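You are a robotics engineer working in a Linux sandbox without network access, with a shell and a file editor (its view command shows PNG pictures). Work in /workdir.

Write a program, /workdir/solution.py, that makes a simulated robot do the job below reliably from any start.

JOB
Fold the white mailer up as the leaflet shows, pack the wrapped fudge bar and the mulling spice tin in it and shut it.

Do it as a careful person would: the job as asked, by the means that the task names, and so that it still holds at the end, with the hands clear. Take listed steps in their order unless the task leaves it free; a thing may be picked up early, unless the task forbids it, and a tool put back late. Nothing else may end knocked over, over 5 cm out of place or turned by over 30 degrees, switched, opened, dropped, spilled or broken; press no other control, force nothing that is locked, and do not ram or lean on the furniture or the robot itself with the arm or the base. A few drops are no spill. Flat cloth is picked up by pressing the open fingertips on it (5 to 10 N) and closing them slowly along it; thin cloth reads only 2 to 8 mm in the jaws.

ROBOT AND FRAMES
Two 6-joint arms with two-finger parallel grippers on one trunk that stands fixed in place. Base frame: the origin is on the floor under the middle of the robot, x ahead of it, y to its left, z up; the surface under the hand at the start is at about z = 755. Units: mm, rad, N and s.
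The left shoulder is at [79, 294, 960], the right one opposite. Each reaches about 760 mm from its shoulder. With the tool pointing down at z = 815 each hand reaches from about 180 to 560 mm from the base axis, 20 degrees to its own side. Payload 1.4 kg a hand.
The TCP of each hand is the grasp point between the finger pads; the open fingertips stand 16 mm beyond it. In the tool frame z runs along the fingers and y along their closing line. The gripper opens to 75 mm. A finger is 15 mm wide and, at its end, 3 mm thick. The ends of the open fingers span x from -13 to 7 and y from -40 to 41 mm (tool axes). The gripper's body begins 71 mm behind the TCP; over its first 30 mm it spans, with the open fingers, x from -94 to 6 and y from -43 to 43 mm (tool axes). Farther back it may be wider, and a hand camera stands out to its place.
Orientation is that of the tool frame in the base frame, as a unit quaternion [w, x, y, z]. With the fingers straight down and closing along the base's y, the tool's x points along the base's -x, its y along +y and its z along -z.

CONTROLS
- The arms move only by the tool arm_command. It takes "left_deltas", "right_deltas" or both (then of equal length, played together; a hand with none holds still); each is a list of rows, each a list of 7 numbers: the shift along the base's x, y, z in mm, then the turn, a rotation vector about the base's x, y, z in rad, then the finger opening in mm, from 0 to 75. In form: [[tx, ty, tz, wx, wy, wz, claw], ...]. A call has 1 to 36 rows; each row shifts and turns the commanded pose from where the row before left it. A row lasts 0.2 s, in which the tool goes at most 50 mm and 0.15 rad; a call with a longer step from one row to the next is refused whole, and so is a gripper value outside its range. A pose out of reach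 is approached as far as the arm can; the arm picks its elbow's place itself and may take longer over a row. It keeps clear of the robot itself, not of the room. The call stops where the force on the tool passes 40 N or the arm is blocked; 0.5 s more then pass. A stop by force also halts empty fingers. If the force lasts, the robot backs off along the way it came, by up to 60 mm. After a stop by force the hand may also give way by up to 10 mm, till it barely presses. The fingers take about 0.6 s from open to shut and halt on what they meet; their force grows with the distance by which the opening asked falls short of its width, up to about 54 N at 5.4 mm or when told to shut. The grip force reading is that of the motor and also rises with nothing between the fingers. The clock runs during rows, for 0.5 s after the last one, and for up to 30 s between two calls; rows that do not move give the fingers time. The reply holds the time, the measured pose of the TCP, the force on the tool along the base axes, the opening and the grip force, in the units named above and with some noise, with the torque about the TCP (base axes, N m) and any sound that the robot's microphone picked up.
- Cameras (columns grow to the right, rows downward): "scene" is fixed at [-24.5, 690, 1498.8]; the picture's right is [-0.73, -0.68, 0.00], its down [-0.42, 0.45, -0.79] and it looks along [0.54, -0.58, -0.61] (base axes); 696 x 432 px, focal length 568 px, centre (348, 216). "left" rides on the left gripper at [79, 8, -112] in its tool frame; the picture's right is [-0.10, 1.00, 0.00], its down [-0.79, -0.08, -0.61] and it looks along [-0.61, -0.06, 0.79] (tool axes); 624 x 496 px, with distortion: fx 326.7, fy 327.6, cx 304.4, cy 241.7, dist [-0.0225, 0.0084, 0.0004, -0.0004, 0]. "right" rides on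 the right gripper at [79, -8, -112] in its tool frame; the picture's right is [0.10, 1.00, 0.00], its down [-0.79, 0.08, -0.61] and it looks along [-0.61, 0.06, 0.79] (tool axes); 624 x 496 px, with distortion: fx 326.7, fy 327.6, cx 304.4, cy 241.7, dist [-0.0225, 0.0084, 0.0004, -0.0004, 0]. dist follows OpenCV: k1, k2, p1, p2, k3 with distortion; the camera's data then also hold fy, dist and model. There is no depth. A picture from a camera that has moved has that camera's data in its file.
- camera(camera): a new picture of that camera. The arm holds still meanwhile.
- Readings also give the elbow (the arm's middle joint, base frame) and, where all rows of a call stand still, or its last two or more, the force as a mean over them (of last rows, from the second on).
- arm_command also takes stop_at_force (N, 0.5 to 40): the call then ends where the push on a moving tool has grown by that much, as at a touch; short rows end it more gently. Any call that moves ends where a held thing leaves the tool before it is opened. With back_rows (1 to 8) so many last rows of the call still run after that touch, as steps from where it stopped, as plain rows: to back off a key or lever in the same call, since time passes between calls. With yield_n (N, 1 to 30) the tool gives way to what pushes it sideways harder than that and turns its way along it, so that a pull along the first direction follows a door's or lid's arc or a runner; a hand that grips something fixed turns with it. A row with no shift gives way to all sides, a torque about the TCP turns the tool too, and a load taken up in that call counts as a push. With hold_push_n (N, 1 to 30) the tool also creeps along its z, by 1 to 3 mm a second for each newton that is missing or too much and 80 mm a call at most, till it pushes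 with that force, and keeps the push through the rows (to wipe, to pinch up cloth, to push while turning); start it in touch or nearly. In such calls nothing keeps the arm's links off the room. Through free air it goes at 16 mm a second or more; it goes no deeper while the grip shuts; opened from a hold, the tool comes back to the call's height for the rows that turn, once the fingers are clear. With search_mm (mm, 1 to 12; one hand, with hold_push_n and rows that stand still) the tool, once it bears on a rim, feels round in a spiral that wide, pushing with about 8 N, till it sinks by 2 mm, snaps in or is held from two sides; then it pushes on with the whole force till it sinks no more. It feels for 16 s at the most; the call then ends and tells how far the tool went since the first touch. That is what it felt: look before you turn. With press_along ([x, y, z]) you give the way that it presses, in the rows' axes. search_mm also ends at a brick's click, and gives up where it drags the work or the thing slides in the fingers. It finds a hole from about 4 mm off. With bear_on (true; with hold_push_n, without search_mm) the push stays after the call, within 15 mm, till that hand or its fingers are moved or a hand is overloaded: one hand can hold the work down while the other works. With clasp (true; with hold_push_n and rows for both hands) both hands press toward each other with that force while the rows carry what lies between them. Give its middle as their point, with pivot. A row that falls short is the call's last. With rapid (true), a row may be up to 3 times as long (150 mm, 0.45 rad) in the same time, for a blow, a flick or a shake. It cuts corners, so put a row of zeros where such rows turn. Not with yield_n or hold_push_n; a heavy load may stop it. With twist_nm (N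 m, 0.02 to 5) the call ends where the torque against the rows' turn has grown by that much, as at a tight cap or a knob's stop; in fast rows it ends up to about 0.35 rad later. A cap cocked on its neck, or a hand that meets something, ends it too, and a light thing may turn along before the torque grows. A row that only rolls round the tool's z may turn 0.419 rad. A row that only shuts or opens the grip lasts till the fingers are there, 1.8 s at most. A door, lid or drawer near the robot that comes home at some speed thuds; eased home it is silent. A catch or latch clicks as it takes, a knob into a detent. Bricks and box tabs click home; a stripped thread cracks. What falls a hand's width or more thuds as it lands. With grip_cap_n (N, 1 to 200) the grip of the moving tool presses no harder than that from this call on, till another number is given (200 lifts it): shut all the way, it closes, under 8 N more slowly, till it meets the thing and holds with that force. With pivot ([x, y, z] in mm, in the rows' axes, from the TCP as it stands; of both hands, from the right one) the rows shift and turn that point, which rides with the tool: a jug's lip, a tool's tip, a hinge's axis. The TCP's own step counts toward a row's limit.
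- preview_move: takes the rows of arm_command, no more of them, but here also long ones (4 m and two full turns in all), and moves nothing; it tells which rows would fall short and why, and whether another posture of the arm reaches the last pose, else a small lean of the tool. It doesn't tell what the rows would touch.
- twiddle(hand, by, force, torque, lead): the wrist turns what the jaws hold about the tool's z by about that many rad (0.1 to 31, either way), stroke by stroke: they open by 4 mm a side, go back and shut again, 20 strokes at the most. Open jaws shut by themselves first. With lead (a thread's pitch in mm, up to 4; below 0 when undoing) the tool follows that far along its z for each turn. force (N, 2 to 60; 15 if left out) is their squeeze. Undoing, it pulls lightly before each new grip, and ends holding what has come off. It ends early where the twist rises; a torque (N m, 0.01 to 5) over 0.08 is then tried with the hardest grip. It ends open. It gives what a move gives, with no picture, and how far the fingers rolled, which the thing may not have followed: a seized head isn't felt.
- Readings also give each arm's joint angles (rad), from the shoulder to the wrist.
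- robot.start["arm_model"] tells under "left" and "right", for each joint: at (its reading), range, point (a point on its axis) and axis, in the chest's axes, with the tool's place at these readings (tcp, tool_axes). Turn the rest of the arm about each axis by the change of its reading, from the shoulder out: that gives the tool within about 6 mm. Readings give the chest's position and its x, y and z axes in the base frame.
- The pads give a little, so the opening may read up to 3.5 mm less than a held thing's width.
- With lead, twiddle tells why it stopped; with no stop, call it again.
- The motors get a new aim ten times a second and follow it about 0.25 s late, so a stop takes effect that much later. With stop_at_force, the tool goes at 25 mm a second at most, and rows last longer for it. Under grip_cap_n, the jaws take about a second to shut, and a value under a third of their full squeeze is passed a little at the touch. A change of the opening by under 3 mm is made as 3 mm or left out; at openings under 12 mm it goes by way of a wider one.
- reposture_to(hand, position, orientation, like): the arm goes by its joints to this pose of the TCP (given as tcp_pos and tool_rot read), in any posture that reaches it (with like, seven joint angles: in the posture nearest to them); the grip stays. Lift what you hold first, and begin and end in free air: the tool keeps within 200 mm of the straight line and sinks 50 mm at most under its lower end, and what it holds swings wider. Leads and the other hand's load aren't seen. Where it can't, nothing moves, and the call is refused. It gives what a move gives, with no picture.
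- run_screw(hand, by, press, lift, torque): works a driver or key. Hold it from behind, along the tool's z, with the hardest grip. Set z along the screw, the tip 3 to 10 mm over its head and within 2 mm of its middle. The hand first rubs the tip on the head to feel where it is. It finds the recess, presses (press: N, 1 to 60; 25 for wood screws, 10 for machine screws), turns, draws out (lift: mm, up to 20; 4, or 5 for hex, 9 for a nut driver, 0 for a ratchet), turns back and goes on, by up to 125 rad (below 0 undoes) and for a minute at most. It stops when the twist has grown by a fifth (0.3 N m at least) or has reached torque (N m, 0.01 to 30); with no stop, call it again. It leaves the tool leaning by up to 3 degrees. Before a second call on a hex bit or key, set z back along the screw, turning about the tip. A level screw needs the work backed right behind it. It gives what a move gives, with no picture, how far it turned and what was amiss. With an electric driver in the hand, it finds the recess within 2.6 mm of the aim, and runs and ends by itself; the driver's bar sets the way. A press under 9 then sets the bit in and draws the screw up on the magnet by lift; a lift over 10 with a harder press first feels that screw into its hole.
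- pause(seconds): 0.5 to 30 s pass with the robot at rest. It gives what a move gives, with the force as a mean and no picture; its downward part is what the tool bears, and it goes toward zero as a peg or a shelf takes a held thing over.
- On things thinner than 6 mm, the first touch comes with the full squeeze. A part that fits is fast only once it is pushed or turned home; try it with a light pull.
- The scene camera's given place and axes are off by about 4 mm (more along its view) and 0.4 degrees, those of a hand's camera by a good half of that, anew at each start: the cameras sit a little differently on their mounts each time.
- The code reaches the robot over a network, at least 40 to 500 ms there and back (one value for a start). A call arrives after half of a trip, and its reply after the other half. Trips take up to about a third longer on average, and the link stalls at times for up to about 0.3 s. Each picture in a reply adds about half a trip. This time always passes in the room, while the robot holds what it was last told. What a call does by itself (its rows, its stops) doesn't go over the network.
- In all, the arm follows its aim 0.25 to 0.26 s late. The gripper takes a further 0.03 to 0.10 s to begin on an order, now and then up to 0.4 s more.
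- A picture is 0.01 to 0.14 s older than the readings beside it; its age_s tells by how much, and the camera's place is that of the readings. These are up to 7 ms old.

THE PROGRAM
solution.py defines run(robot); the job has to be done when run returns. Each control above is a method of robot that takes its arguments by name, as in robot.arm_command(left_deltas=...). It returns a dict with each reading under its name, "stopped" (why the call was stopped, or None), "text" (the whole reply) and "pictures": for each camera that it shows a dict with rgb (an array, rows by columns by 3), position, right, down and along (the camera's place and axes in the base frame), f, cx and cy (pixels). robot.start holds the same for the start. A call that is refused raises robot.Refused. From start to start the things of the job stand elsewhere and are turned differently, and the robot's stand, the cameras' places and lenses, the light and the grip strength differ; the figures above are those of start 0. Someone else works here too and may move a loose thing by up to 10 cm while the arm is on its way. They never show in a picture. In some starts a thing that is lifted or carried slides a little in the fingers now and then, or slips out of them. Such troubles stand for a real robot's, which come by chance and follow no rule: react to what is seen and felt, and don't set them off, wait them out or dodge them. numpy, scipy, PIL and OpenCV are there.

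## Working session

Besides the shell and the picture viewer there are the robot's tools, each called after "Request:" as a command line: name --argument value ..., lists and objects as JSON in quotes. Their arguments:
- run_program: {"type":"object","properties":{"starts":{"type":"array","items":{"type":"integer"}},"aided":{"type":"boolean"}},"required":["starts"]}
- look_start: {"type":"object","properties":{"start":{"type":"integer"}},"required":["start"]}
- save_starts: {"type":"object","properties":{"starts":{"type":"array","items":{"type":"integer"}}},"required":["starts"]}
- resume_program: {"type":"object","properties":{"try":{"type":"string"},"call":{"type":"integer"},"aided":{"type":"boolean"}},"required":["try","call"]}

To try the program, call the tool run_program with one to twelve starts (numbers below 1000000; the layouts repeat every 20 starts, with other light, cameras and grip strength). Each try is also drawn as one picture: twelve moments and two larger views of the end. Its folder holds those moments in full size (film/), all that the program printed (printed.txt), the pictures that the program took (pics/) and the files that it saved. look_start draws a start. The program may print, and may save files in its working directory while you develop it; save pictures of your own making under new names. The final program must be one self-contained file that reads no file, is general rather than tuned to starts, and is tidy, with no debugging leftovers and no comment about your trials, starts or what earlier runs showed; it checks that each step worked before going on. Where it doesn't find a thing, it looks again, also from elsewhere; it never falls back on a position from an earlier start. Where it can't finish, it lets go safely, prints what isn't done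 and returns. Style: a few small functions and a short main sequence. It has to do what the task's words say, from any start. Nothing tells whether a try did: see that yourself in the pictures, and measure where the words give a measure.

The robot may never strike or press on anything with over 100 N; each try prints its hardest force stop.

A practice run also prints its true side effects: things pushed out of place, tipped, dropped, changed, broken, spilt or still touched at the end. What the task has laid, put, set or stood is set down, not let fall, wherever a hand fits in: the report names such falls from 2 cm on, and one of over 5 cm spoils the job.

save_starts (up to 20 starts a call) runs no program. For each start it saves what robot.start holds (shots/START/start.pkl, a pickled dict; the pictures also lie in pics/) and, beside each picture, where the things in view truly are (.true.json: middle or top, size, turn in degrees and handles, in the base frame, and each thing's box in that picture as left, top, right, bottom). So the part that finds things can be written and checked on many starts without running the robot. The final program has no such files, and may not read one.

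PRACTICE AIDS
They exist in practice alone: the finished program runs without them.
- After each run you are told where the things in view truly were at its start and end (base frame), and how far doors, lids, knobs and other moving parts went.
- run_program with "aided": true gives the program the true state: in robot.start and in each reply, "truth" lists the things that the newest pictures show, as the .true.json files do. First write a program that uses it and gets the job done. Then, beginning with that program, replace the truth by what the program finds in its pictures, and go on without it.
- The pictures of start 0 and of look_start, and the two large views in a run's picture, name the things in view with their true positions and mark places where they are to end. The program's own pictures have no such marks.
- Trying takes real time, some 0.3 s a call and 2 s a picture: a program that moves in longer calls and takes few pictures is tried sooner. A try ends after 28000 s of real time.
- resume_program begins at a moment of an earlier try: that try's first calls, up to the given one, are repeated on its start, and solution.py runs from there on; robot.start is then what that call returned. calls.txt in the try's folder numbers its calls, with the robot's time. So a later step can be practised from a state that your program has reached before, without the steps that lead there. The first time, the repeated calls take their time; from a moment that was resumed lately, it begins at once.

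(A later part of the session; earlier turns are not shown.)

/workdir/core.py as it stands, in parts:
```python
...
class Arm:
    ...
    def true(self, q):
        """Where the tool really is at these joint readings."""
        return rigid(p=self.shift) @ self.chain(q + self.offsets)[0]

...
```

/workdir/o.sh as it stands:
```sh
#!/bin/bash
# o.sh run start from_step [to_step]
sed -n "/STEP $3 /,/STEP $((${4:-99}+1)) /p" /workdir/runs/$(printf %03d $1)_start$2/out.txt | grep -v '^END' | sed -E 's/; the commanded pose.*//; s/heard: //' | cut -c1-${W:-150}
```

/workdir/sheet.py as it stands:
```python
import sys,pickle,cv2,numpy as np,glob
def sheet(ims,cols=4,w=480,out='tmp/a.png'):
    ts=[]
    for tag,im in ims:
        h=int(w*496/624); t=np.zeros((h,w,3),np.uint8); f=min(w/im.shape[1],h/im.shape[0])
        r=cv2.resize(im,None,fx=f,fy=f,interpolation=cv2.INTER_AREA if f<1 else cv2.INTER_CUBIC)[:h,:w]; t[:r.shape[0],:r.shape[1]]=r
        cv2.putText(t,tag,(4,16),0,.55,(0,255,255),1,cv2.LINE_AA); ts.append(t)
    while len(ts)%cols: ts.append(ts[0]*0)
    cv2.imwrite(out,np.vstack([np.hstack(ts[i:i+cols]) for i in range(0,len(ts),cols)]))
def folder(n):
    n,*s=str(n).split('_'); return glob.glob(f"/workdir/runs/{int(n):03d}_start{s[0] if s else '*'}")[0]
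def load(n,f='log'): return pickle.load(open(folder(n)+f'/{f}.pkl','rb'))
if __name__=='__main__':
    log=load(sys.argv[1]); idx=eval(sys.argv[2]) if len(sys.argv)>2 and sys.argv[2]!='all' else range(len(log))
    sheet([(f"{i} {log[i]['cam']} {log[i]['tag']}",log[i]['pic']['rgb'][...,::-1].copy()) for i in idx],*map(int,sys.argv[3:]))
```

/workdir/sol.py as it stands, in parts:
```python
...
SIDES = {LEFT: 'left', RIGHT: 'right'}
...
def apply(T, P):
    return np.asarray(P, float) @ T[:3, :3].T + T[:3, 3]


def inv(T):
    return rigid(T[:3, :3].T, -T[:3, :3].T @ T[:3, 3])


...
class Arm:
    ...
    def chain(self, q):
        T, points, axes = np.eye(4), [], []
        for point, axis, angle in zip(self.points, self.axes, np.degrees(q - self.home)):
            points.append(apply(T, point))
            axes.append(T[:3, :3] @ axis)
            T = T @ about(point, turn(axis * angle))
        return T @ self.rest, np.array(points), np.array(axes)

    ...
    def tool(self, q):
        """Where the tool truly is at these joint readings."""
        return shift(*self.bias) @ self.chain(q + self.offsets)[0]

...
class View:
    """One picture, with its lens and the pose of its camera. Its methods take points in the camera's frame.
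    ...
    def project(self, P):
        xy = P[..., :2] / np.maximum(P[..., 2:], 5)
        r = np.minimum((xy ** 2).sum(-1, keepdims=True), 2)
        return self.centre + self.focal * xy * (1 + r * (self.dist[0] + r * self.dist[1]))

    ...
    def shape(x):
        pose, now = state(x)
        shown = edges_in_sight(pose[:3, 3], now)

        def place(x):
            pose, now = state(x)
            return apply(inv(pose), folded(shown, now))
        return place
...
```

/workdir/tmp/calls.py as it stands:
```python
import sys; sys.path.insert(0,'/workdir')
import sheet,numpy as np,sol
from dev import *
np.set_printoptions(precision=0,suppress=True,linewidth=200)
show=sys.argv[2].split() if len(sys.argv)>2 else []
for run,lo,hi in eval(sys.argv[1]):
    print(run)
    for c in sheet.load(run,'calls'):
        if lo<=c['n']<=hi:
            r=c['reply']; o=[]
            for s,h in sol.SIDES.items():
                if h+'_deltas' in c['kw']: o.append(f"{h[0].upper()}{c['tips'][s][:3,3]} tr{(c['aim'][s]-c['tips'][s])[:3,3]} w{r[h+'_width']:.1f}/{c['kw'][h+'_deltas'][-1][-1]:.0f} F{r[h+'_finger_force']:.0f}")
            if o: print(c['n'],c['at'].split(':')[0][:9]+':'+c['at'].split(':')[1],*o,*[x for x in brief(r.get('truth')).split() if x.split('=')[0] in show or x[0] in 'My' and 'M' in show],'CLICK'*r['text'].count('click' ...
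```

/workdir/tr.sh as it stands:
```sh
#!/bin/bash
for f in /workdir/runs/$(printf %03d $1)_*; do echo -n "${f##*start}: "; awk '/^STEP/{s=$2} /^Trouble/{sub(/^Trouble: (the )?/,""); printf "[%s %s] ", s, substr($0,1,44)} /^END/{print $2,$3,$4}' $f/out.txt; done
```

```bash
cd /workdir; ./tr.sh 66; W=170 ./o.sh 66 135 5 5; W=170 ./o.sh 66 138 5 5; cat fake.py | head -70
```

```text
105: [9 right side wall does not lock] [12 tuck flap does not stay bent] [12 tuck flap does not stay bent] [12 tuck flap does not stay bent] FAILED 12 fold
113: [3 left wing stays flat] [4 stopped in row 2 (left hand): the force on t] [5 back wall does not stand] [5 back wall does not stand] [5 back wall does not stand] FAILED 5 fold
120: [5 back wall does not stand] [9 right side wall does not lock] [9 stopped in row 2 (right hand): the force on ] [12 tuck flap does not stay bent] [15 mailer is not in sight] [15 mailer is not in sight] [15 mailer is not in sight] FAILED 15 shut
121: [11 spice tin is not where it was seen] all done 465
123: [12 tuck flap does not stay bent] [15 lid does not stay shut] all done 499
128: [4 stopped in row 4 (left hand): the force on t] [5 back wall does not stand] all done 503
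132: [12 tuck flap does not stay bent] [12 tuck flap does not stay bent] [14 right wing does not stay in] [15 mailer is not in sight] [15 mailer is not in sight] [15 mailer is not in sight] FAILED 15 shut
134: [10 mailer is not in sight] [10 mailer is not in sight] [11 right hand cannot reach [ 578. -260.  841.]] [11 right hand cannot reach [ 578. -260.  840.]] [11 right hand cannot reach [ 578. -260.  841.]] FAILED 11 pack
135: [5 stopped in row 17 (left hand): the arm was b] [5 back wall does not stand] [5 back wall does not stand] FAILED 5 fold
136: [4 front wall stays flat] [6 left ears do not stay in] [6 left ears do not stay in] [6 left ears do not stay in] FAILED 6 fold
138: [5 back wall does not stand] [5 mailer is not in sight] [5 mailer is not in sight] FAILED 5 fold
139: [5 back wall does not stand] [6 stopped in row 11 (right hand): the arm was ] [12 tuck flap does not stay bent] [12 tuck flap does not stay bent] [15 mailer is not in sight] [15 mailer is not in sight] [15 mailer is not in sight] FAILED 15 shut
STEP 5 fold the back wall up call 142 t258 real441
 #27 144 fold_back:986 L 0.87 M402,-1,-1 d0,0 err-7,-3,-1 h-0 front=88/88 back=38/39
 #28 147 drag:847 L 0.81 0.82 M402,-3,-1 d1,-3 err-7,-5,-1 h1
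 #29 153 drag:847 L 0.82 0.82 M386,0,-1 d4,0 err-6,-5,-1 h1
  STOP 157 push_back_wall:974 stopped in row 17 (left hand): the arm was blocked
Trouble: stopped in row 17 (left hand): the arm was blocked
 #30 165 fold_back:986 L 0.89 M383,1,-1 d-3,1 err-9,-4,-1 h-0 front=88/88 back=38/39
 #31 168 drag:847 L 0.80 0.80 M385,-0,-1 d1,-2 err-7,-5,-1 h1
 #32 181 fold_back:990 L 0.23 0.26 0.82 M317,-24,20 d-68,-25 err-9,-3,-0 h0 front=87/88 back=43/44
 #33 183 fold_back:990 L 0.84 M318,-25,20 d1,-1 err-8,-4,-0 h0 front=87/88 back=44/44
 #34 186 drag:847 L 0.66 0.67 M320,-27,20 d0,-3 err-6,-6,-0 h1
 #35 192 drag:847 L 0.48 0.68 M389,2,-2 d7,2 err-6,-5,-1 h-0
 #36 205 fold_back:990 L 0.16 0.26 0.81 M321,-22,18 d-67,-25 err-11,-4,-1 h0 front=87/87 back=43/44
 #37 207 fold_back:990 L 0.84 M324,-22,19 d2,-1 err-8,-4,-0 h0 front=87/87 back=43/44
Trouble: the back wall does not stand
 #38 211 fold_back:986 L 0.84 M325,-22,19 d1,0 err-7,-4,-0 h1 front=87/87 back=44/44
 #39 214 drag:847 L 0.67 0.67 M325,-24,19 d-0,-3 err-7,-6,-0 h1
 #40 220 drag:847 L 0.29 0.65 M391,1,-2 d9,1 err-5,-5,-1 h-0
 #41 233 fold_back:990 L 0.21 0.27 0.81 M323,-21,18 d-67,-25 err-10,-3,-0 h-0 front=86/87 back=43/43
 #42 235 fold_back:990 L 0.84 M325,-22,18 d2,-1 err-8,-4,-0 h0 front=87/87 back=44/43
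 #43 238 drag:847 L 0.68 0.68 M326,-23,18 d0,-1 err-7,-5,-0 h0
 #44 244 drag:847 L 0.34 0.67 M391,1,-2 d9,1 err-6,-5,-0 h-0
 #45 257 fold_back:990 L 0.23 0.27 0.82 M323,-22,18 d-67,-26 err-10,-4,-0 h0 front=86/86 back=44/44
 #46 259 fold_back:990 L 0.84 M325,-22,18 d2,-0 err-8,-4,-0 h1 front=86/86 back=44/44
Trouble: the back wall does not stand
STEP 5 fold the back wall up call 139 t277 real468
 #27 141 fold_back:986 L 0.80 0.80 M418,6,-3 d-1,1 err-8,6,0 h2 front=84/84 back=39/40
 #28 144 drag:847 L 0.71 0.71 M419,4,-3 d0,-2 err-7,4,0 h2
 #29 150 drag:847 L 0.74 0.74 M386,0,0 d4,0 err-5,4,0 h1
 #30 163 fold_back:990 L 0.21 0.29 0.73 M329,-20,17 d-57,-20 err-9,3,-0 h1 front=83/83 back=46/47
 #31 165 fold_back:990 L 0.74 0.73 M331,-20,17 d2,-1 err-7,3,0 h1 front=83/83 back=46/47
 #32 168 drag:847 L 0.63 0.47 0.47 M333,-21,17 d1,-2 err-5,2,0 h2
 #33 174 drag:847 L 0.44 0.54 0.54 M386,4,-2 d4,4 err-6,4,0 h1
 #34 187 fold_back:990 L 0.25 0.76 M350,-4,8 d-36,-9 err-8,4,0 h3 front=83/83 back=79/79
 #35 189 fold_back:990 L 0.70 0.64 M352,-5,8 d1,-1 err-6,3,0 h4 front=82/83 back=79/79
Trouble: the back wall does not stand
 #36 193 fold_back:986 L 0.72 0.72 M352,-4,8 d1,0 err-6,4,0 h4 front=82/83 back=79/79
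 #37 196 drag:847 L 0.48 0.45 0.45 M352,-4,8 d0,0 err-6,4,0 h4
Trouble: the mailer is not in sight
 #38 204 fold_back:986 L 0.69 0.69 M353,-3,8 d1,1 err-5,5,0 h4 front=82/83 back=79/79
 #39 207 drag:847 L 0.49 0.42 0.42 M353,-3,8 d0,0 err-5,5,0 h4
Trouble: the mailer is not in sight
"""Kinematic dry run of sol.py: reach, joint margins, clearances (development only)."""
import sys,pickle,json,inspect; sys.path.insert(0,'/workdir')
import sol, plan
from sol import *
from dev import things
np.set_printoptions(precision=0,suppress=True,linewidth=200)
class R:
    Refused=RuntimeError
    def __init__(s,n): s.start=pickle.load(open(f'/workdir/shots/{n}/start.pkl','rb'))
def where():
    f=[x for x in inspect.stack() if x.filename.endswith('sol.py') and x.function not in('go','move','play','grip','approach','park','survey')]
    return f'{f[0].function}:{f[0].lineno}' if f else '?'
class F(Bench):
    def play(b,aims,**o):
        w=where(); rec=[]
        for k in range(len(next(iter(aims.values())))):
            for s in aims:
                a=b.arms[s]; a.row(*aims[s][k]); a.q=a.wanted; a.width=max(a.grip,2 if a.grip==0 else 0)
                if w.split(':')[0] in('pick','carry_in','clear_work_place') and a.grip==0 and (o.get('grip_cap_n')==5 or b.held[s]): a.width=47; b.held[s]=True
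                if w.startswith('seat') and a.grip==0: a.width=9
                if a.grip>0: b.held[s]=False
            rec.append({s:(b.tips(s),b.arms[s].width,np.degrees(np.minimum(b.arms[s].loaded-b.arms[s].limits[:,0],b.arms[s].limits[:,1]-b.arms[s].loaded))) for s in SIDES})
        b.log.append((w,list(aims),rec,dict(b.angles),b.mailer))
        if w.startswith('seat'): b.clicks=2
        if w.startswith('drag') and o=={} and len(aims)==2: b.dragged=1
    def wait(b,t):
        pass
    def settle(b,s): pass
    def look(b,c): return None
    def sight(b,s,loose):
        if b.angles['left front ear']>80 and b.angles['left outer']==0 and not b.relaxed: b.angles.update(front=72,back=66); b.relaxed=True
def dry(n,off=None):
    T={}
    for c in('scene','left','right'):
        for t in things(json.load(open(f'/workdir/shots/{n}/pics/000_{c}.true.json'))): T[t['name']]=t
    b=F(R(n)); b.log=[]; b.held={1:False,-1:False}; b.relaxed=False
    b.mailer=shift(*T['white mailer']['centre'][:2],TABLE)
    pos={it:rigid(rz(T[k]['yaw']),(*T[k]['centre'][:2],TABLE)) if k in T else rigid(rz(90),(580,-200,TABLE)) for it,k in((FUDGE,'wrapped fudge bar'),(TIN,'mulling spice tin'))}
    looks=[]
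    def spot(view,item,middle,span,spread=None):
        if spread is not None: return None
        if span==60: looks.append(item); return b.mailer@shift(3,item.side*30,3) if looks.count(item)>1 else None
        return b.last_seen.get(item,pos[item])
    sol.spot=spot; sol.calibrate=lambda *a:0
    M=b.mailer
    sol.search_place=lambda v,c,a,s:(100,inv(M)); 
    class V: pose=np.eye(4)
    b.look=lambda c:V
    def sb(b,s,pose,first): b.go(s,At(pose,grip=75),step=45)
    sol.sight_blank=sb
    for what,step in STEPS:
        try: step(b)
        except Stuck as e: print(n,'STUCK',what,e,[f'{x.function}:{x.lineno}' for x in inspect.trace() if x.filename.endswith('sol.py')][:2]); let_go(b)
    return b
if __name__=='__main__':
    for n in map(int,sys.argv[2:]):
        b=dry(n); print('start',n,'calls',len(b.log),'rows',sum(len(l[2]) for l in b.log)); seen={}
        for w,ss,rec,A,M in b.log:
            for s in ss:
                m=np.min([r[s][2] for r in rec],0)
                if m.min()<5: seen[w,s]=min(seen.get((w,s),(99,)),(round(m.min()),f'J{m.argmin()+1}'))
        print('  limits',*[f'{w}{"LR"[s<0]} {j}:{m}' for (w,s),(m,j) in seen.items()],sep='; ')
        if sys.argv[1]=='c':
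            for w,ss,rec,A,M in b.log:
                out={}
                for r in rec[::2]+rec[-1:]:
                    for s in ss:
                        txt=plan.clear(SIDES[s],r[s][0],r[s][1],{k.replace('floor','base'):v for k,v in A.items()},(SIDES[-s],r[-s][0],r[-s][1]),lim=8,mx=M[0,3])
                        for k,d in re.findall(r'(\S+/[^:]+):(-?\d+)',txt):
                            if not k.startswith('tip') and not('other' in k and int(d)>25) and not('robot' in k and int(d)>20): out['LR'[s<0]+' '+k]=min(int(d),out.get('LR'[s<0]+' '+k,99))
```

```bash
cd /workdir; python3 tmp/calls.py "[('66_135',154,180)]" "M lid back"; python3 - <<'E'
import sheet
for c in sheet.load('66_135','calls'):
    if c['n']==157: print(c['reply']['text'][:900]); print(len(c['kw']['left_deltas']))
E
for r in 65 66; do for f in runs/0${r}_*; do echo -n "$r ${f##*start}: "; sed -n '/STEP 5/,/STEP 6/p' $f/out.txt | grep 'fold_back' | head -2 | sed -E 's/.* (M[-0-9,]+) (d[-0-9,]+).*(back=[0-9/]+).*/\1 \2 \3/' | tr '\n' ' '; echo; done; done
```

```text
66_135
154 push_back:972 L[ -8. 214. 203.] tr[-2.  1.  2.] w75.0/75 F0 R[ -11. -216.  205.] tr[ 1.  1. -0.] w75.0/75 F0 M392,5,1 y0 back=39  
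155 leaning:802 R[   3. -194.    9.] tr[2. 2. 1.] w75.0/75 F0 M392,5,1 y0 back=39  
156 leaning:803 R[  -3. -198.   -4.] tr[8. 6. 7.] w74.9/75 F0 M392,5,1 y0 back=39  
157 push_back:974 L[110. 178.  43.] tr[  12. -100.  -21.] w0.0/0 F41 M392,6,0 y0 back=39  STOP
158 let_go:743 L[110. 178.  43.] tr[ 0. -0.  0.] w12.0/12 F0 M392,6,0 y0 back=39  
159 let_go:744 L[142. 234.  83.] tr[-29.  -5.   8.] w12.0/12 F0 M392,6,1 y0 back=39  
160 let_go:746 L[ -9. 216. 204.] tr[-1. -1.  1.] w75.0/75 F0 M392,5,1 y0 back=39  
161 let_go:743 R[   1. -192.    2.] tr[ 0. -0.  0.] w75.0/75 F0 M392,5,0 y0 back=39  
162 let_go:744 R[  -2. -240.   53.] tr[4. 5. 4.] w75.0/75 F0 M392,5,1 y0 back=39  
163 let_go:746 R[ -15. -224.  199.] tr[5. 9. 6.] w75.0/75 F0 M392,5,1 y0 back=39  
164 fold_back:986 L[-10. 216. 204.] tr[-0. -1.  1.] w75.0/75 F0 M392,5,1 y0 back=39  
166 drag:846 L[-14. 173.  61.] tr[-1. -3.  2.] w0.0/0 F38 R[ -20. -177.   57.] tr[5. 7. 6.] w0.0/0 F42 M392,5,1 y0 back=39  
167 drag:847 L[-14. 173.  60.] tr[-1. -3.  3.] w0.0/0 F39 M392,5,1 y0 back=39  
169 push_back:972 L[-11. 217. 204.] tr[ 1. -2.  1.] w75.0/75 F0 R[ -15. -222.  201.] tr[5. 7. 4.] w75.0/75 F0 M392,5,1 y0 back=39  
170 leaning:802 R[  -0. -200.    4.] tr[5. 8. 6.] w75.0/75 F0 M392,5,1 y0 back=39  
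171 leaning:803 R[  -6. -203.   -5.] tr[11. 11.  8.] w74.8/75 F0 M392,5,1 y0 back=39  
172 push_back:974 L[121.  83.  19.] tr[ 1. -5.  3.] w0.0/0 F41 M392,5,3 y0 back=34  
173 push:969 L[-3. 77. 51.] tr[ 4. -7. 11.] w0.0/0 F41 R[  -2. -203.   -3.] tr[ 7. 11.  6.] w74.6/75 F0 M338,-13,1 y16 back=72 lid=-1  
174 push:969 L[-33.  93.   3.] tr[ 18. -23.  40.] w0.0/0 F42 R[   1. -203.   -2.] tr[ 4. 11.  5.] w74.5/75 F0 M327,-20,1 y20 back=60  
176 push:969 L[88. 72. 77.] tr[ 1. -2.  0.] w0.0/0 F42 R[  -5. -202.   -4.] tr[10. 10.  7.] w74.8/75 F0 M326,-21,3 y20 back=44  
177 push_back:979 L[ 40. 231. 108.] tr[ 0. -1.  2.] w0.0/0 F41 M326,-21,1 y20 back=44  
178 leaning:806 R[  -0. -199.   67.] tr[5. 7. 6.] w75.0/75 F0 M326,-21,1 y20 back=44  
179 leaning:807 R[ -15. -221.  199.] tr[5. 6. 6.] w75.0/75 F0 M326,-21,1 y20 back=44  
180 fold_back:990 L[-10. 216. 205.] tr[-0. -1. -0.] w75.0/75 F0 M326,-21,1 y20 back=44  
time_s: 282.2
left_tcp_pos: [511.4, 189.6, 808.8]
left_tool_rot: [0.004, 0.091, 0.908, -0.408]
left_wrist_force: [-1.0, 0.1, 0.5]
left_torque: [-0.01, 0.0, 0.0]
left_width: 0.0
left_finger_force: 41.4
left_joint angles: [-0.012, 1.218, 0.0, 0.81, 1.227, 0.735, -0.26]
left_elbow: [327.8, 303.0, 1050.9]
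right_tcp_pos: [390.5, -188.1, 779.6]
right_tool_rot: [0.262, -0.648, 0.677, 0.232]
right_wrist_force: [0.0, 0.8, 1.6]
right_torque: [0.11, 0.0, 0.0]
right_width: 75.0
right_finger_force: 0.0
right_joint angles: [0.113, 0.483, 0.0, 2.159, 0.333, 0.873, -1.354]
right_elbow: [201.9, -284.0, 1194.1]
left joints allow a turn about the tool's z of: [1.745, -2.269]
the left forearm leant on something, up to 11 N
chest position: [-0.1, -0.0, 960.1]
chest axes: [[1.0, 0.0, 0.0], [0.0, 1.0, 0.0], [0.0, 0.0, 1.0]]
stops so far: 1
stopped in row 17 (left hand): the arm was blocked; the commanded pose 
21
65 102: M401,2,1 d-1,-1 back=38/39 M378,1,2 d-12,-1 back=81/84 
65 104: M405,-3,-0 d-2,-1 back=39/40 M369,1,5 d-23,2 back=81/82 
65 105: M406,3,-1 d1,-0 back=39/39 M368,2,4 d-16,0 back=84/84 
65 106: M396,-0,-1 d-1,-1 back=37/38 M376,1,2 d-11,1 back=84/85 
65 107: M434,3,-11 d-0,-2 back=38/39 M380,2,1 d-4,0 back=88/88 
65 109: M410,2,0 d0,-1 back=39/39 M375,1,2 d-11,-0 back=86/87 
65 110: M401,1,-2 d1,0 back=38/39 M372,4,3 d-14,2 back=82/84 
65 111: M398,-2,-1 d-0,-0 back=38/38 M363,-4,5 d-25,-4 back=81/81 
65 113: 
65 117: M404,0,-1 d-0,0 back=38/39 M372,1,3 d-14,1 back=81/83 
66 105: M415,0,-1 d1,-0 back=39/40 M374,-0,3 d-10,-2 back=87/87 
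66 113: M412,4,-5 d-0,0 back=38/38 M317,-27,19 d-63,-27 back=43/43 
66 120: M398,1,-0 d0,0 back=38/39 M329,-20,18 d-60,-21 back=45/45 
66 121: M400,3,1 d-1,-1 back=38/39 M349,-8,11 d-37,-8 back=79/78 
66 123: M407,3,2 d0,0 back=39/40 M364,-2,6 d-20,-3 back=83/83 
66 128: M416,-4,-1 d1,0 back=37/38 M327,-21,17 d-57,-22 back=45/45 
66 132: M414,-3,-1 d0,0 back=37/38 M335,-14,15 d-51,-15 back=49/49 
66 134: M409,1,-1 d0,-0 back=39/39 M360,-4,7 d-25,-5 back=81/81 
66 135: M402,-1,-1 d0,0 back=38/39 M383,1,-1 d-3,1 back=38/39 
66 136: M400,4,0 d-1,-0 back=38/39 M367,-2,6 d-22,-3 back=87/87 
66 138: M418,6,-3 d-1,1 back=39/40 M329,-20,17 d-57,-20 back=46/47 
66 139: M397,-0,-1 d0,0 back=38/39 M333,-12,14 d-54,-13 back=45/46 
```

```bash
cd /workdir; ls runs/066_start135 runs/066_start135/film | head -40; python3 - <<'E'
import json
for c in ('scene',):
    for t in json.load(open(f'/workdir/shots/15/pics/000_{c}.true.json')): print(str(t)[:260])
E
grep -l "leant" runs/06[56]_*/calls.pkl; python3 - <<'E'
import sheet,glob,re
for f in sorted(glob.glob('/workdir/runs/06[56]_*')):
    r=f.split('/')[-1]; run=f"{int(r[:3])}_{r.split('start')[1]}"
    try: cs=sheet.load(run,'calls')
    except Exception as e: continue
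    for c in cs:
        m=re.findall(r'.*leant.*',c['reply']['text'])
        if m: print(run,c['n'],c['at'],m)
E
```

```text
runs/066_start135:
calls.pkl
calls.txt
ck_0.pkl
ck_1.pkl
ck_2.pkl
ck_3.pkl
ck_4.pkl
ck_5.pkl
film
film.png
log.pkl
out.txt
pics
printed.txt
solution.py

runs/066_start135/film:
00_0s.png
01_24s.png
02_56s.png
03_81s.png
04_105s.png
05_133s.png
06_177s.png
07_221s.png
08_275s.png
09_351s.png
10_464s.png
11_554s.png
time_s
things
runs/065_start102/calls.pkl
runs/065_start104/calls.pkl
runs/065_start105/calls.pkl
runs/065_start106/calls.pkl
runs/065_start107/calls.pkl
runs/065_start109/calls.pkl
runs/065_start110/calls.pkl
runs/065_start111/calls.pkl
runs/065_start117/calls.pkl
runs/066_start105/calls.pkl
runs/066_start120/calls.pkl
runs/066_start121/calls.pkl
runs/066_start123/calls.pkl
runs/066_start128/calls.pkl
runs/066_start132/calls.pkl
runs/066_start134/calls.pkl
runs/066_start135/calls.pkl
runs/066_start136/calls.pkl
runs/066_start138/calls.pkl
runs/066_start139/calls.pkl
65_102 183 flatten_wing:991 ['the right forearm leant on something, up to 8 N']
65_102 184 flatten_wing:992 ['the right forearm leant on something, up to 7 N']
65_102 185 flatten_wing:994 ['the right forearm leant on something, up to 7 N']
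65_104 180 flatten_wing:991 ['the right forearm leant on something, up to 8 N']
65_104 181 flatten_wing:992 ['the right forearm leant on something, up to 8 N']
65_104 182 flatten_wing:994 ['the right forearm leant on something, up to 7 N']
65_105 160 holding_floor:810 ['the right forearm leant on something, up to 5 N']
65_105 161 holding_floor:811 ['the right forearm leant on something, up to 5 N']
65_105 168 flatten_wing:991 ['the right forearm leant on something, up to 7 N']
65_105 169 flatten_wing:992 ['the right forearm leant on something, up to 6 N']
65_105 170 flatten_wing:994 ['the right forearm leant on something, up to 7 N']
65_106 174 flatten_wing:991 ['the right forearm leant on something, up to 7 N']
65_106 175 flatten_wing:992 ['the right forearm leant on something, up to 7 N']
65_106 176 flatten_wing:994 ['the right forearm leant on something, up to 6 N']
65_107 170 holding_floor:810 ['the right forearm leant on something, up to 7 N']
65_107 171 holding_floor:811 ['the right forearm leant on something, up to 7 N']
65_107 178 flatten_wing:991 ['the right forearm leant on something, up to 6 N']
65_107 179 flatten_wing:992 ['the right forearm leant on something, up to 6 N']
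65_107 180 flatten_wing:994 ['the right forearm leant on something, up to 6 N']
65_109 166 holding_floor:810 ['the right forearm leant on something, up to 6 N']
65_109 172 flatten_wing:991 ['the right forearm leant on something, up to 7 N']
65_109 173 flatten_wing:992 ['the right forearm leant on something, up to 6 N']
65_109 174 flatten_wing:994 ['the right forearm leant on something, up to 7 N']
65_110 175 flatten_wing:991 ['the right forearm leant on something, up to 7 N']
65_110 176 flatten_wing:992 ['the right forearm leant on something, up to 7 N']
65_110 177 flatten_wing:994 ['the right forearm leant on something, up to 7 N']
65_111 174 fold_back:966 ['the left forearm leant on something, up to 7 N']
65_111 194 flatten_wing:991 ['the right forearm leant on something, up to 8 N']
65_111 195 flatten_wing:992 ['the right forearm leant on something, up to 8 N']
65_111 196 flatten_wing:994 ['the right forearm leant on something, up to 8 N']
65_117 174 flatten_wing:991 ['the right forearm leant on something, up to 7 N']
65_117 175 flatten_wing:992 ['the right forearm leant on something, up to 7 N']
65_117 176 flatten_wing:994 ['the right forearm leant on something, up to 6 N']
66_105 168 holding_floor:815 ['the right forearm leant on something, up to 6 N']
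66_105 169 holding_floor:816 ['the right forearm leant on something, up to 6 N']
66_105 174 flatten_wing:1008 ['the right forearm leant on something, up to 7 N']
66_105 175 flatten_wing:1009 ['the right forearm leant on something, up to 6 N']
66_105 176 flatten_wing:1011 ['the right forearm leant on something, up to 8 N']
66_120 200 holding_floor:815 ['the right forearm leant on something, up to 8 N']
66_120 201 holding_floor:816 ['the right forearm leant on something, up to 10 N']
66_120 208 flatten_wing:1008 ['the right forearm leant on something, up to 5 N']
66_120 209 flatten_wing:1009 ['the right forearm leant on something, up to 4 N']
66_120 210 flatten_wing:1011 ['the right forearm leant on something, up to 5 N']
66_121 165 holding_floor:815 ['the right forearm leant on something, up to 9 N']
66_121 166 holding_floor:816 ['the right forearm leant on something, up to 9 N']
66_123 163 holding_floor:815 ['the right forearm leant on something, up to 8 N']
66_123 164 holding_floor:816 ['the right forearm leant on something, up to 8 N']
66_128 158 push_back_wall:974 ['the left forearm leant on something, up to 7 N']
66_128 182 push_back_wall:974 ['the left forearm leant on something, up to 7 N']
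66_128 224 holding_floor:815 ['the right forearm leant on something, up to 6 N']
66_128 225 holding_floor:816 ['the right forearm leant on something, up to 6 N']
66_128 230 flatten_wing:1008 ['the right forearm leant on something, up to 6 N']
66_128 231 flatten_wing:1009 ['the right forearm leant on something, up to 5 N']
66_128 232 flatten_wing:1011 ['the right forearm leant on something, up to 5 N']
66_132 188 holding_floor:815 ['the right forearm leant on something, up to 7 N']
66_132 189 holding_floor:816 ['the right forearm leant on something, up to 6 N']
66_132 196 flatten_wing:1008 ['the right forearm leant on something, up to 6 N']
66_132 197 flatten_wing:1009 ['the right forearm leant on something, up to 5 N']
66_132 198 flatten_wing:1011 ['the right forearm leant on something, up to 7 N']
66_134 176 holding_floor:815 ['the right forearm leant on something, up to 8 N']
66_134 177 holding_floor:816 ['the right forearm leant on something, up to 8 N']
66_134 184 flatten_wing:1008 ['the right forearm leant on something, up to 4 N']
66_134 185 flatten_wing:1009 ['the right forearm leant on something, up to 4 N']
66_134 186 flatten_wing:1011 ['the right forearm leant on something, up to 5 N']
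66_135 81 raise_lid:914 ['the left forearm leant on something, up to 5 N']
66_135 157 push_back_wall:974 ['the left forearm leant on something, up to 11 N']
66_135 172 push_back_wall:974 ['the left forearm leant on something, up to 8 N']
66_135 196 push_back_wall:974 ['the left forearm leant on something, up to 9 N']
66_136 177 holding_floor:815 ['the right forearm leant on something, up to 10 N']
66_136 178 holding_floor:816 ['the right forearm leant on something, up to 9 N']
66_136 185 flatten_wing:1008 ['the right forearm leant on something, up to 7 N']
66_136 186 flatten_wing:1009 ['the right forearm leant on something, up to 6 N']
66_136 187 flatten_wing:1011 ['the right forearm leant on something, up to 8 N']
66_138 178 push_back_wall:974 ['the left forearm leant on something, up to 7 N']
66_139 235 holding_floor:815 ['the right forearm leant on something, up to 13 N']
66_139 242 holding_floor:815 ['the right forearm leant on something, up to 5 N']
66_139 250 flatten_wing:1008 ['the right forearm leant on something, up to 7 N']
66_139 251 flatten_wing:1009 ['the right forearm leant on something, up to 6 N']
66_139 252 flatten_wing:1011 ['the right forearm leant on something, up to 6 N']
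```

```bash
cd /workdir; python3 - <<'E'
import json
for n in (15,8,18,11,2):
  for t in json.load(open(f'/workdir/shots/{n}/pics/000_scene.true.json'))['things']:
    if 'mailer' not in t['name'] and 'fudge' not in t['name'] and 'tin' not in t['name']: print(n,str(t)[:200])
from PIL import Image
a=Image.open('runs/066_start135/film/08_275s.png'); b=Image.open('runs/066_start135/film/09_351s.png'); print(a.size)
im=Image.new('RGB',(a.width*2,a.height)); im.paste(a,(0,0)); im.paste(b,(a.width,0)); im.save('tmp/a.png')
E
cat plan.py | head -60
```

```text
11 {'name': 'leaflet', 'centre': [690.0, 300.0, 888.0], 'size': [420.0, 193.0, 265.0], 'yaw': -90.0, 'tilt': 0, 'foot_top_z': [755.0, 1020.0], 'box': [344, 50, 456, 193]}
(640, 400)
"""Offline clearance and reach checks (development only)."""
import sys; sys.path.insert(0,'/workdir')
import pickle, numpy as np, core as C
from core import *
from scipy.spatial import ConvexHull
np.set_printoptions(precision=1,suppress=True,linewidth=200)
def cyl(x,r,z0,z1): return np.array([(x+r*np.cos(a),r*np.sin(a),z) for a in np.arange(12)*np.pi/6 for z in(z0,z1)])
def box(c,s,R=np.eye(3)): return np.array([(x,y,z) for x in(-1,1) for y in(-1,1) for z in(-1,1)])*np.array(s)/2@R.T+c
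def parts(side,T,w):
    tool=T@rigid(p=-TIP); d={}
    for s in(1,-1):
        d[f'tip{s:+d}']=FINGER_PARTS[0]*(1,s,1)+(0,s*w/2,0); d[f'fin{s:+d}']=FINGER_PARTS[1]*(1,s,1)+(0,s*w/2,0)
    d['body']=box((-44,0,-86),(100,86,30)); d['motor']=cyl(-44,36,-100,-200)
    d['cam']=apply(MOUNT[side],box((8,0,-10),(46,46,28))); d['bracket']=box((30,0,-125),(90,30,20))
    return {k:apply(tool,v) for k,v in d.items()}
def fill(outline,sp=4):
    o=np.array(outline,float); g=np.stack(np.meshgrid(*[np.arange(a,b,sp) for a,b in zip(o.min(0),o.max(0))]),-1).reshape(-1,2)
    e=along_lines(np.vstack([o,o[:1]]),2)[0]; P=np.vstack([g[inside(outline,g)],e,o]); return np.c_[P,np.full(len(P),1.5)]
CLOUD={n:fill(p[3]) for n,p in PANELS.items()}
def dist(hull,P):
    eq=ConvexHull(hull).equations; return (P@eq[:,:3].T+eq[:,3]).max(1).min()
def surf(h):
    H=ConvexHull(h); w=np.array([(a,b,6-a-b) for a in range(7) for b in range(7-a)])/6
    return np.einsum('kj,sjd->skd',w,h[H.simplices]).reshape(-1,3)
def clear(side,T,w,angles,other=None,lim=12,mx=370):
    pp=panel_poses(angles); out=[]; ps=parts(side,T,w)
    for n in PANELS:
        P=apply(pp[n],CLOUD[n])
        if P[:,2].max()<4: continue
        d,k=min((dist(h,P)-1.5,k) for k,h in ps.items())
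        if d<lim: out.append(f'{k}/{n}:{d:.0f}')
    z,k=min((h[:,2].min(),k) for k,h in ps.items() if k[:3]!='tip')
    if z<lim: out.append(f'{k}/table:{z:.0f}')
    plat=box((160-mx-200,0,80),(400,890,46)); d,k=min((dist(plat,surf(h)),k) for k,h in ps.items())
    if d<40: out.append(f'{k}/robot:{d:.0f}')
    if other is not None:
        po=parts(*other); d,k,j=min((dist(h,surf(g)),k,j) for k,h in ps.items() for j,g in po.items())
        if d<60: out.append(f'{k}/other {j}:{d:.0f}')
    return ' '.join(out)
START=pickle.load(open('/workdir/shots/1/start.pkl','rb')); ARMS={s:Arm(s,START) for s in SIDES}
def ik(side,Ts,at=(370,0)):
    a=ARMS[side]; q=np.array([-a.sign*.6,.4,1.6,1.,1.57,-a.sign*.3]); out=[]; cur=a.chain(q)[0]
    for T in Ts:
        g=rigid(p=(*at,TABLE))@T@rigid(p=-TIP); lim=a.limits; miss=0
        try:
            for f in(.25,.5,.75,1): q=a.solve(blend(cur,g,f),q)
            cur=g
        except Stuck: miss=99
        m=np.minimum(q-lim[:,0],lim[:,1]-q)
        out.append(f"q{np.degrees(q).round().astype(int)}"+(f' LIMIT J{m.argmin()+1} {np.degrees(m.min()):.0f}' if m.min()<.12 else '')+(f' MISS {miss:.0f}' if miss>1 else ''))
    return out
```

View /workdir/tmp/a.png

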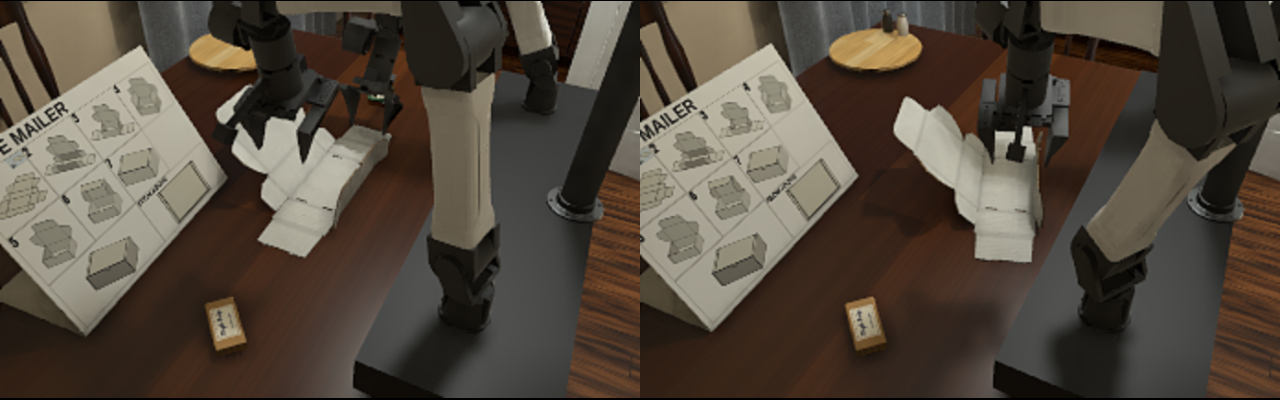

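```bash
cd /workdir; cat > tmp/hand.py <<'E'
import sys; sys.path.insert(0,'/workdir')
import sheet,numpy as np,sol,cv2
from sol import *
def cyl(x,r,z0,z1): return np.array([(x+r*np.cos(a),r*np.sin(a),z) for a in np.arange(12)*np.pi/6 for z in(z0,z1)])
def box(c,s): return np.array([(x,y,z) for x in(-1,1) for y in(-1,1) for z in(-1,1)])*np.array(s)/2+c
ims=[]
for run,i in eval(sys.argv[1]):
    L=sheet.load(run,'log')[i]; v=View(L['pic']); st=L.get('after',L['state']); im=cv2.resize(np.uint8(np.clip(255*(v.rgb/255.)**0.5,0,255)),None,fx=1.5,fy=1.5)
    if L['cam']!='scene':
        s=1 if L['cam']=='left' else -1; a=st['arms'][s]; v.pose=a.tool(a.q)@a.mount
    for s,a in st['arms'].items():
        if SIDES[s]==L['cam']: continue
        T=inv(v.pose)@a.tool(a.q)
        for h in (box((-44,0,-86),(100,86,30)),cyl(-44,36,-100,-200)):
            cv2.polylines(im,[cv2.convexHull((1.5*v.project(apply(T,h))).astype('i4'))],True,(0,255,0),1)
        for p in a.chain(a.q+a.offsets)[1][2:]: cv2.circle(im,tuple((1.5*v.project(apply(inv(v.pose),p+a.bias))).astype(int).tolist()),4,(255,0,0),-1)
    ims.append(im); print(L['tag'])
h=max(i.shape[0] for i in ims); ims=[np.pad(i,((0,h-i.shape[0]),(0,0),(0,0))) for i in ims]
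cv2.imwrite('/workdir/tmp/a.png',np.hstack(ims)[...,::-1])
E
W=140 ./o.sh 66 139 6 6 | head -12; python3 - <<'E'
import pickle,numpy as np
m=pickle.load(open('/workdir/shots/1/start.pkl','rb'))['arm_model']['right']
T=np.array(m['tool_axes']); 
for p,a in zip(m['point'],m['axis']): print((T@(np.array(p)-m['tcp'])).round(), (T@np.array(a)).round(2))
E
```

```text
STEP 6 fold the left ears in call 232 t442 real755
 #43 234 fold_ears:1042 R 0.85 M384,1,-1 d3,-0 err6,0,-0 h5 front=83/83 back=85/88
  STOP 235 holding_floor:815 stopped in row 11 (right hand): the arm was blocked (forearm on something outside); the co
Trouble: stopped in row 11 (right hand): the arm was blocked (forearm on something outside)
 #44 241 fold_ears:1042 R 0.86 M386,0,-1 d3,-1 err8,-2,-0 h6 front=83/83 back=85/87
 #45 245 fold_ears:1044 L 0.74 0.87 M381,15,-1 d-6,15 err6,0,-0 h2 front=78/79 back=80/80 LFE=-13/-13 LBE=-14/-14 LW=18/19
 #46 247 fold_ears:1044 L 0.87 M381,15,-1 d1,-0 err6,-0,0 h2 front=78/79 back=80/80 LFE=-13/-13 LBE=-15/-14 LW=18/19
 #47 254 fold_ears:1049 L 0.86 M380,14,-1 d-2,-1 err5,-1,-1 h1 front=78/79 back=83/82
 #48 265 fold_ears:1049 L 0.85 M381,14,-1 d1,0 err6,-1,-1 h2 front=78/79 back=71/72
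 #49 279 fold_ears:1052 L 0.85 M380,14,-1 d-1,1 err5,-1,-1 h3 front=74/75 back=71/72 LFE=92/95 LBE=86/88
STEP 7 fold the right ears in call 279 t538 real1050
[226. 128.  44.] [-0.   -0.01 -1.  ]
[208. 119.   4.] [-0.42  0.91 -0.01]
[208. 119.   4.] [0. 0. 0.]
[ 185.  105. -259.] [-0.42  0.91 -0.01]
[ -44.   -1. -240.] [-0.42  0.91 -0.01]
[ -80.  -17. -166.] [ 0.91  0.42 -0.  ]
[ -44.    0. -131.] [-0.  0.  1.]
```

```bash
cd /workdir; python3 tmp/hand.py "[('66_139',45),('66_139',48)]"; python3 tmp/calls.py "[('66_139',233,254)]" "M lid back front"
```

```text
245 fold_ears:1044
265 fold_ears:1049
66_139
233 fold_ears:1042 R[ -12. -215.  207.] tr[ 2. -0. -2.] w75.0/75 F0 M378,1,0 y-1 back=88 front=83  
235 holding_f:815 R[ -1. -35.  46.] tr[ -4.  13. -35.] w19.8/20 F0 M378,2,0 y-1 back=87 front=83  STOP
236 let_go:746 L[-10. 215. 204.] tr[0. 0. 1.] w74.9/75 F0 M378,2,0 y-1 back=87 front=83  
237 let_go:743 R[ -3. -34.  46.] tr[ 1. -0.  0.] w31.8/32 F0 M378,2,0 y-1 back=87 front=83  
238 let_go:744 R[ -4. -76. 102.] tr[2. 1. 1.] w31.8/32 F0 M378,2,0 y-1 back=87 front=83  
239 let_go:746 R[ -12. -216.  204.] tr[2. 1. 1.] w75.0/75 F0 M378,2,0 y-1 back=87 front=83  
240 fold_ears:1042 R[ -12. -216.  204.] tr[2. 1. 1.] w75.0/75 F0 M378,2,0 y-1 back=87 front=83  
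242 holding_f:815 R[  1. -16.  15.] tr[-6. -6. -4.] w19.8/20 F0 M376,15,0 y0 back=80 front=83  
243 holding_f:816 R[-11. -25.   2.] tr[6. 3. 1.] w74.9/75 F0 M375,15,0 y-1 back=80 front=79  
244 fold_ears:1044 L[-12. 217. 204.] tr[ 2. -2.  1.] w74.9/75 F0 M375,15,0 y-1 back=80 front=79  
246 fold_ears:1044 L[ -9. 215. 204.] tr[-1.  0.  1.] w74.9/75 F0 M375,15,0 y-1 back=80 front=79  
248 flatten_w:1006 L[ 66. 101. 120.] tr[ 1.  1. -1.] w39.8/40 F0 M375,15,0 y-1 back=80 front=79  
249 flatten_w:1007 L[ 66. 100. 117.] tr[-0.  2.  2.] w2.6/0 F22 M375,15,0 y-1 back=81 front=79  
250 flatten_w:1008 L[ 73. 102. 116.] tr[-9.  1.  3.] w3.4/0 F21 M375,15,0 y0 back=78 front=79 lid=8  
252 flatten_w:1011 L[ 58. 142. 164.] tr[ 2. -0.  2.] w40.3/40 F0 M375,15,0 y0 back=82 front=79  
253 fold_ears:1049 L[-10. 214. 203.] tr[0. 1. 2.] w75.0/75 F0 M375,15,0 y0 back=82 front=79  
```

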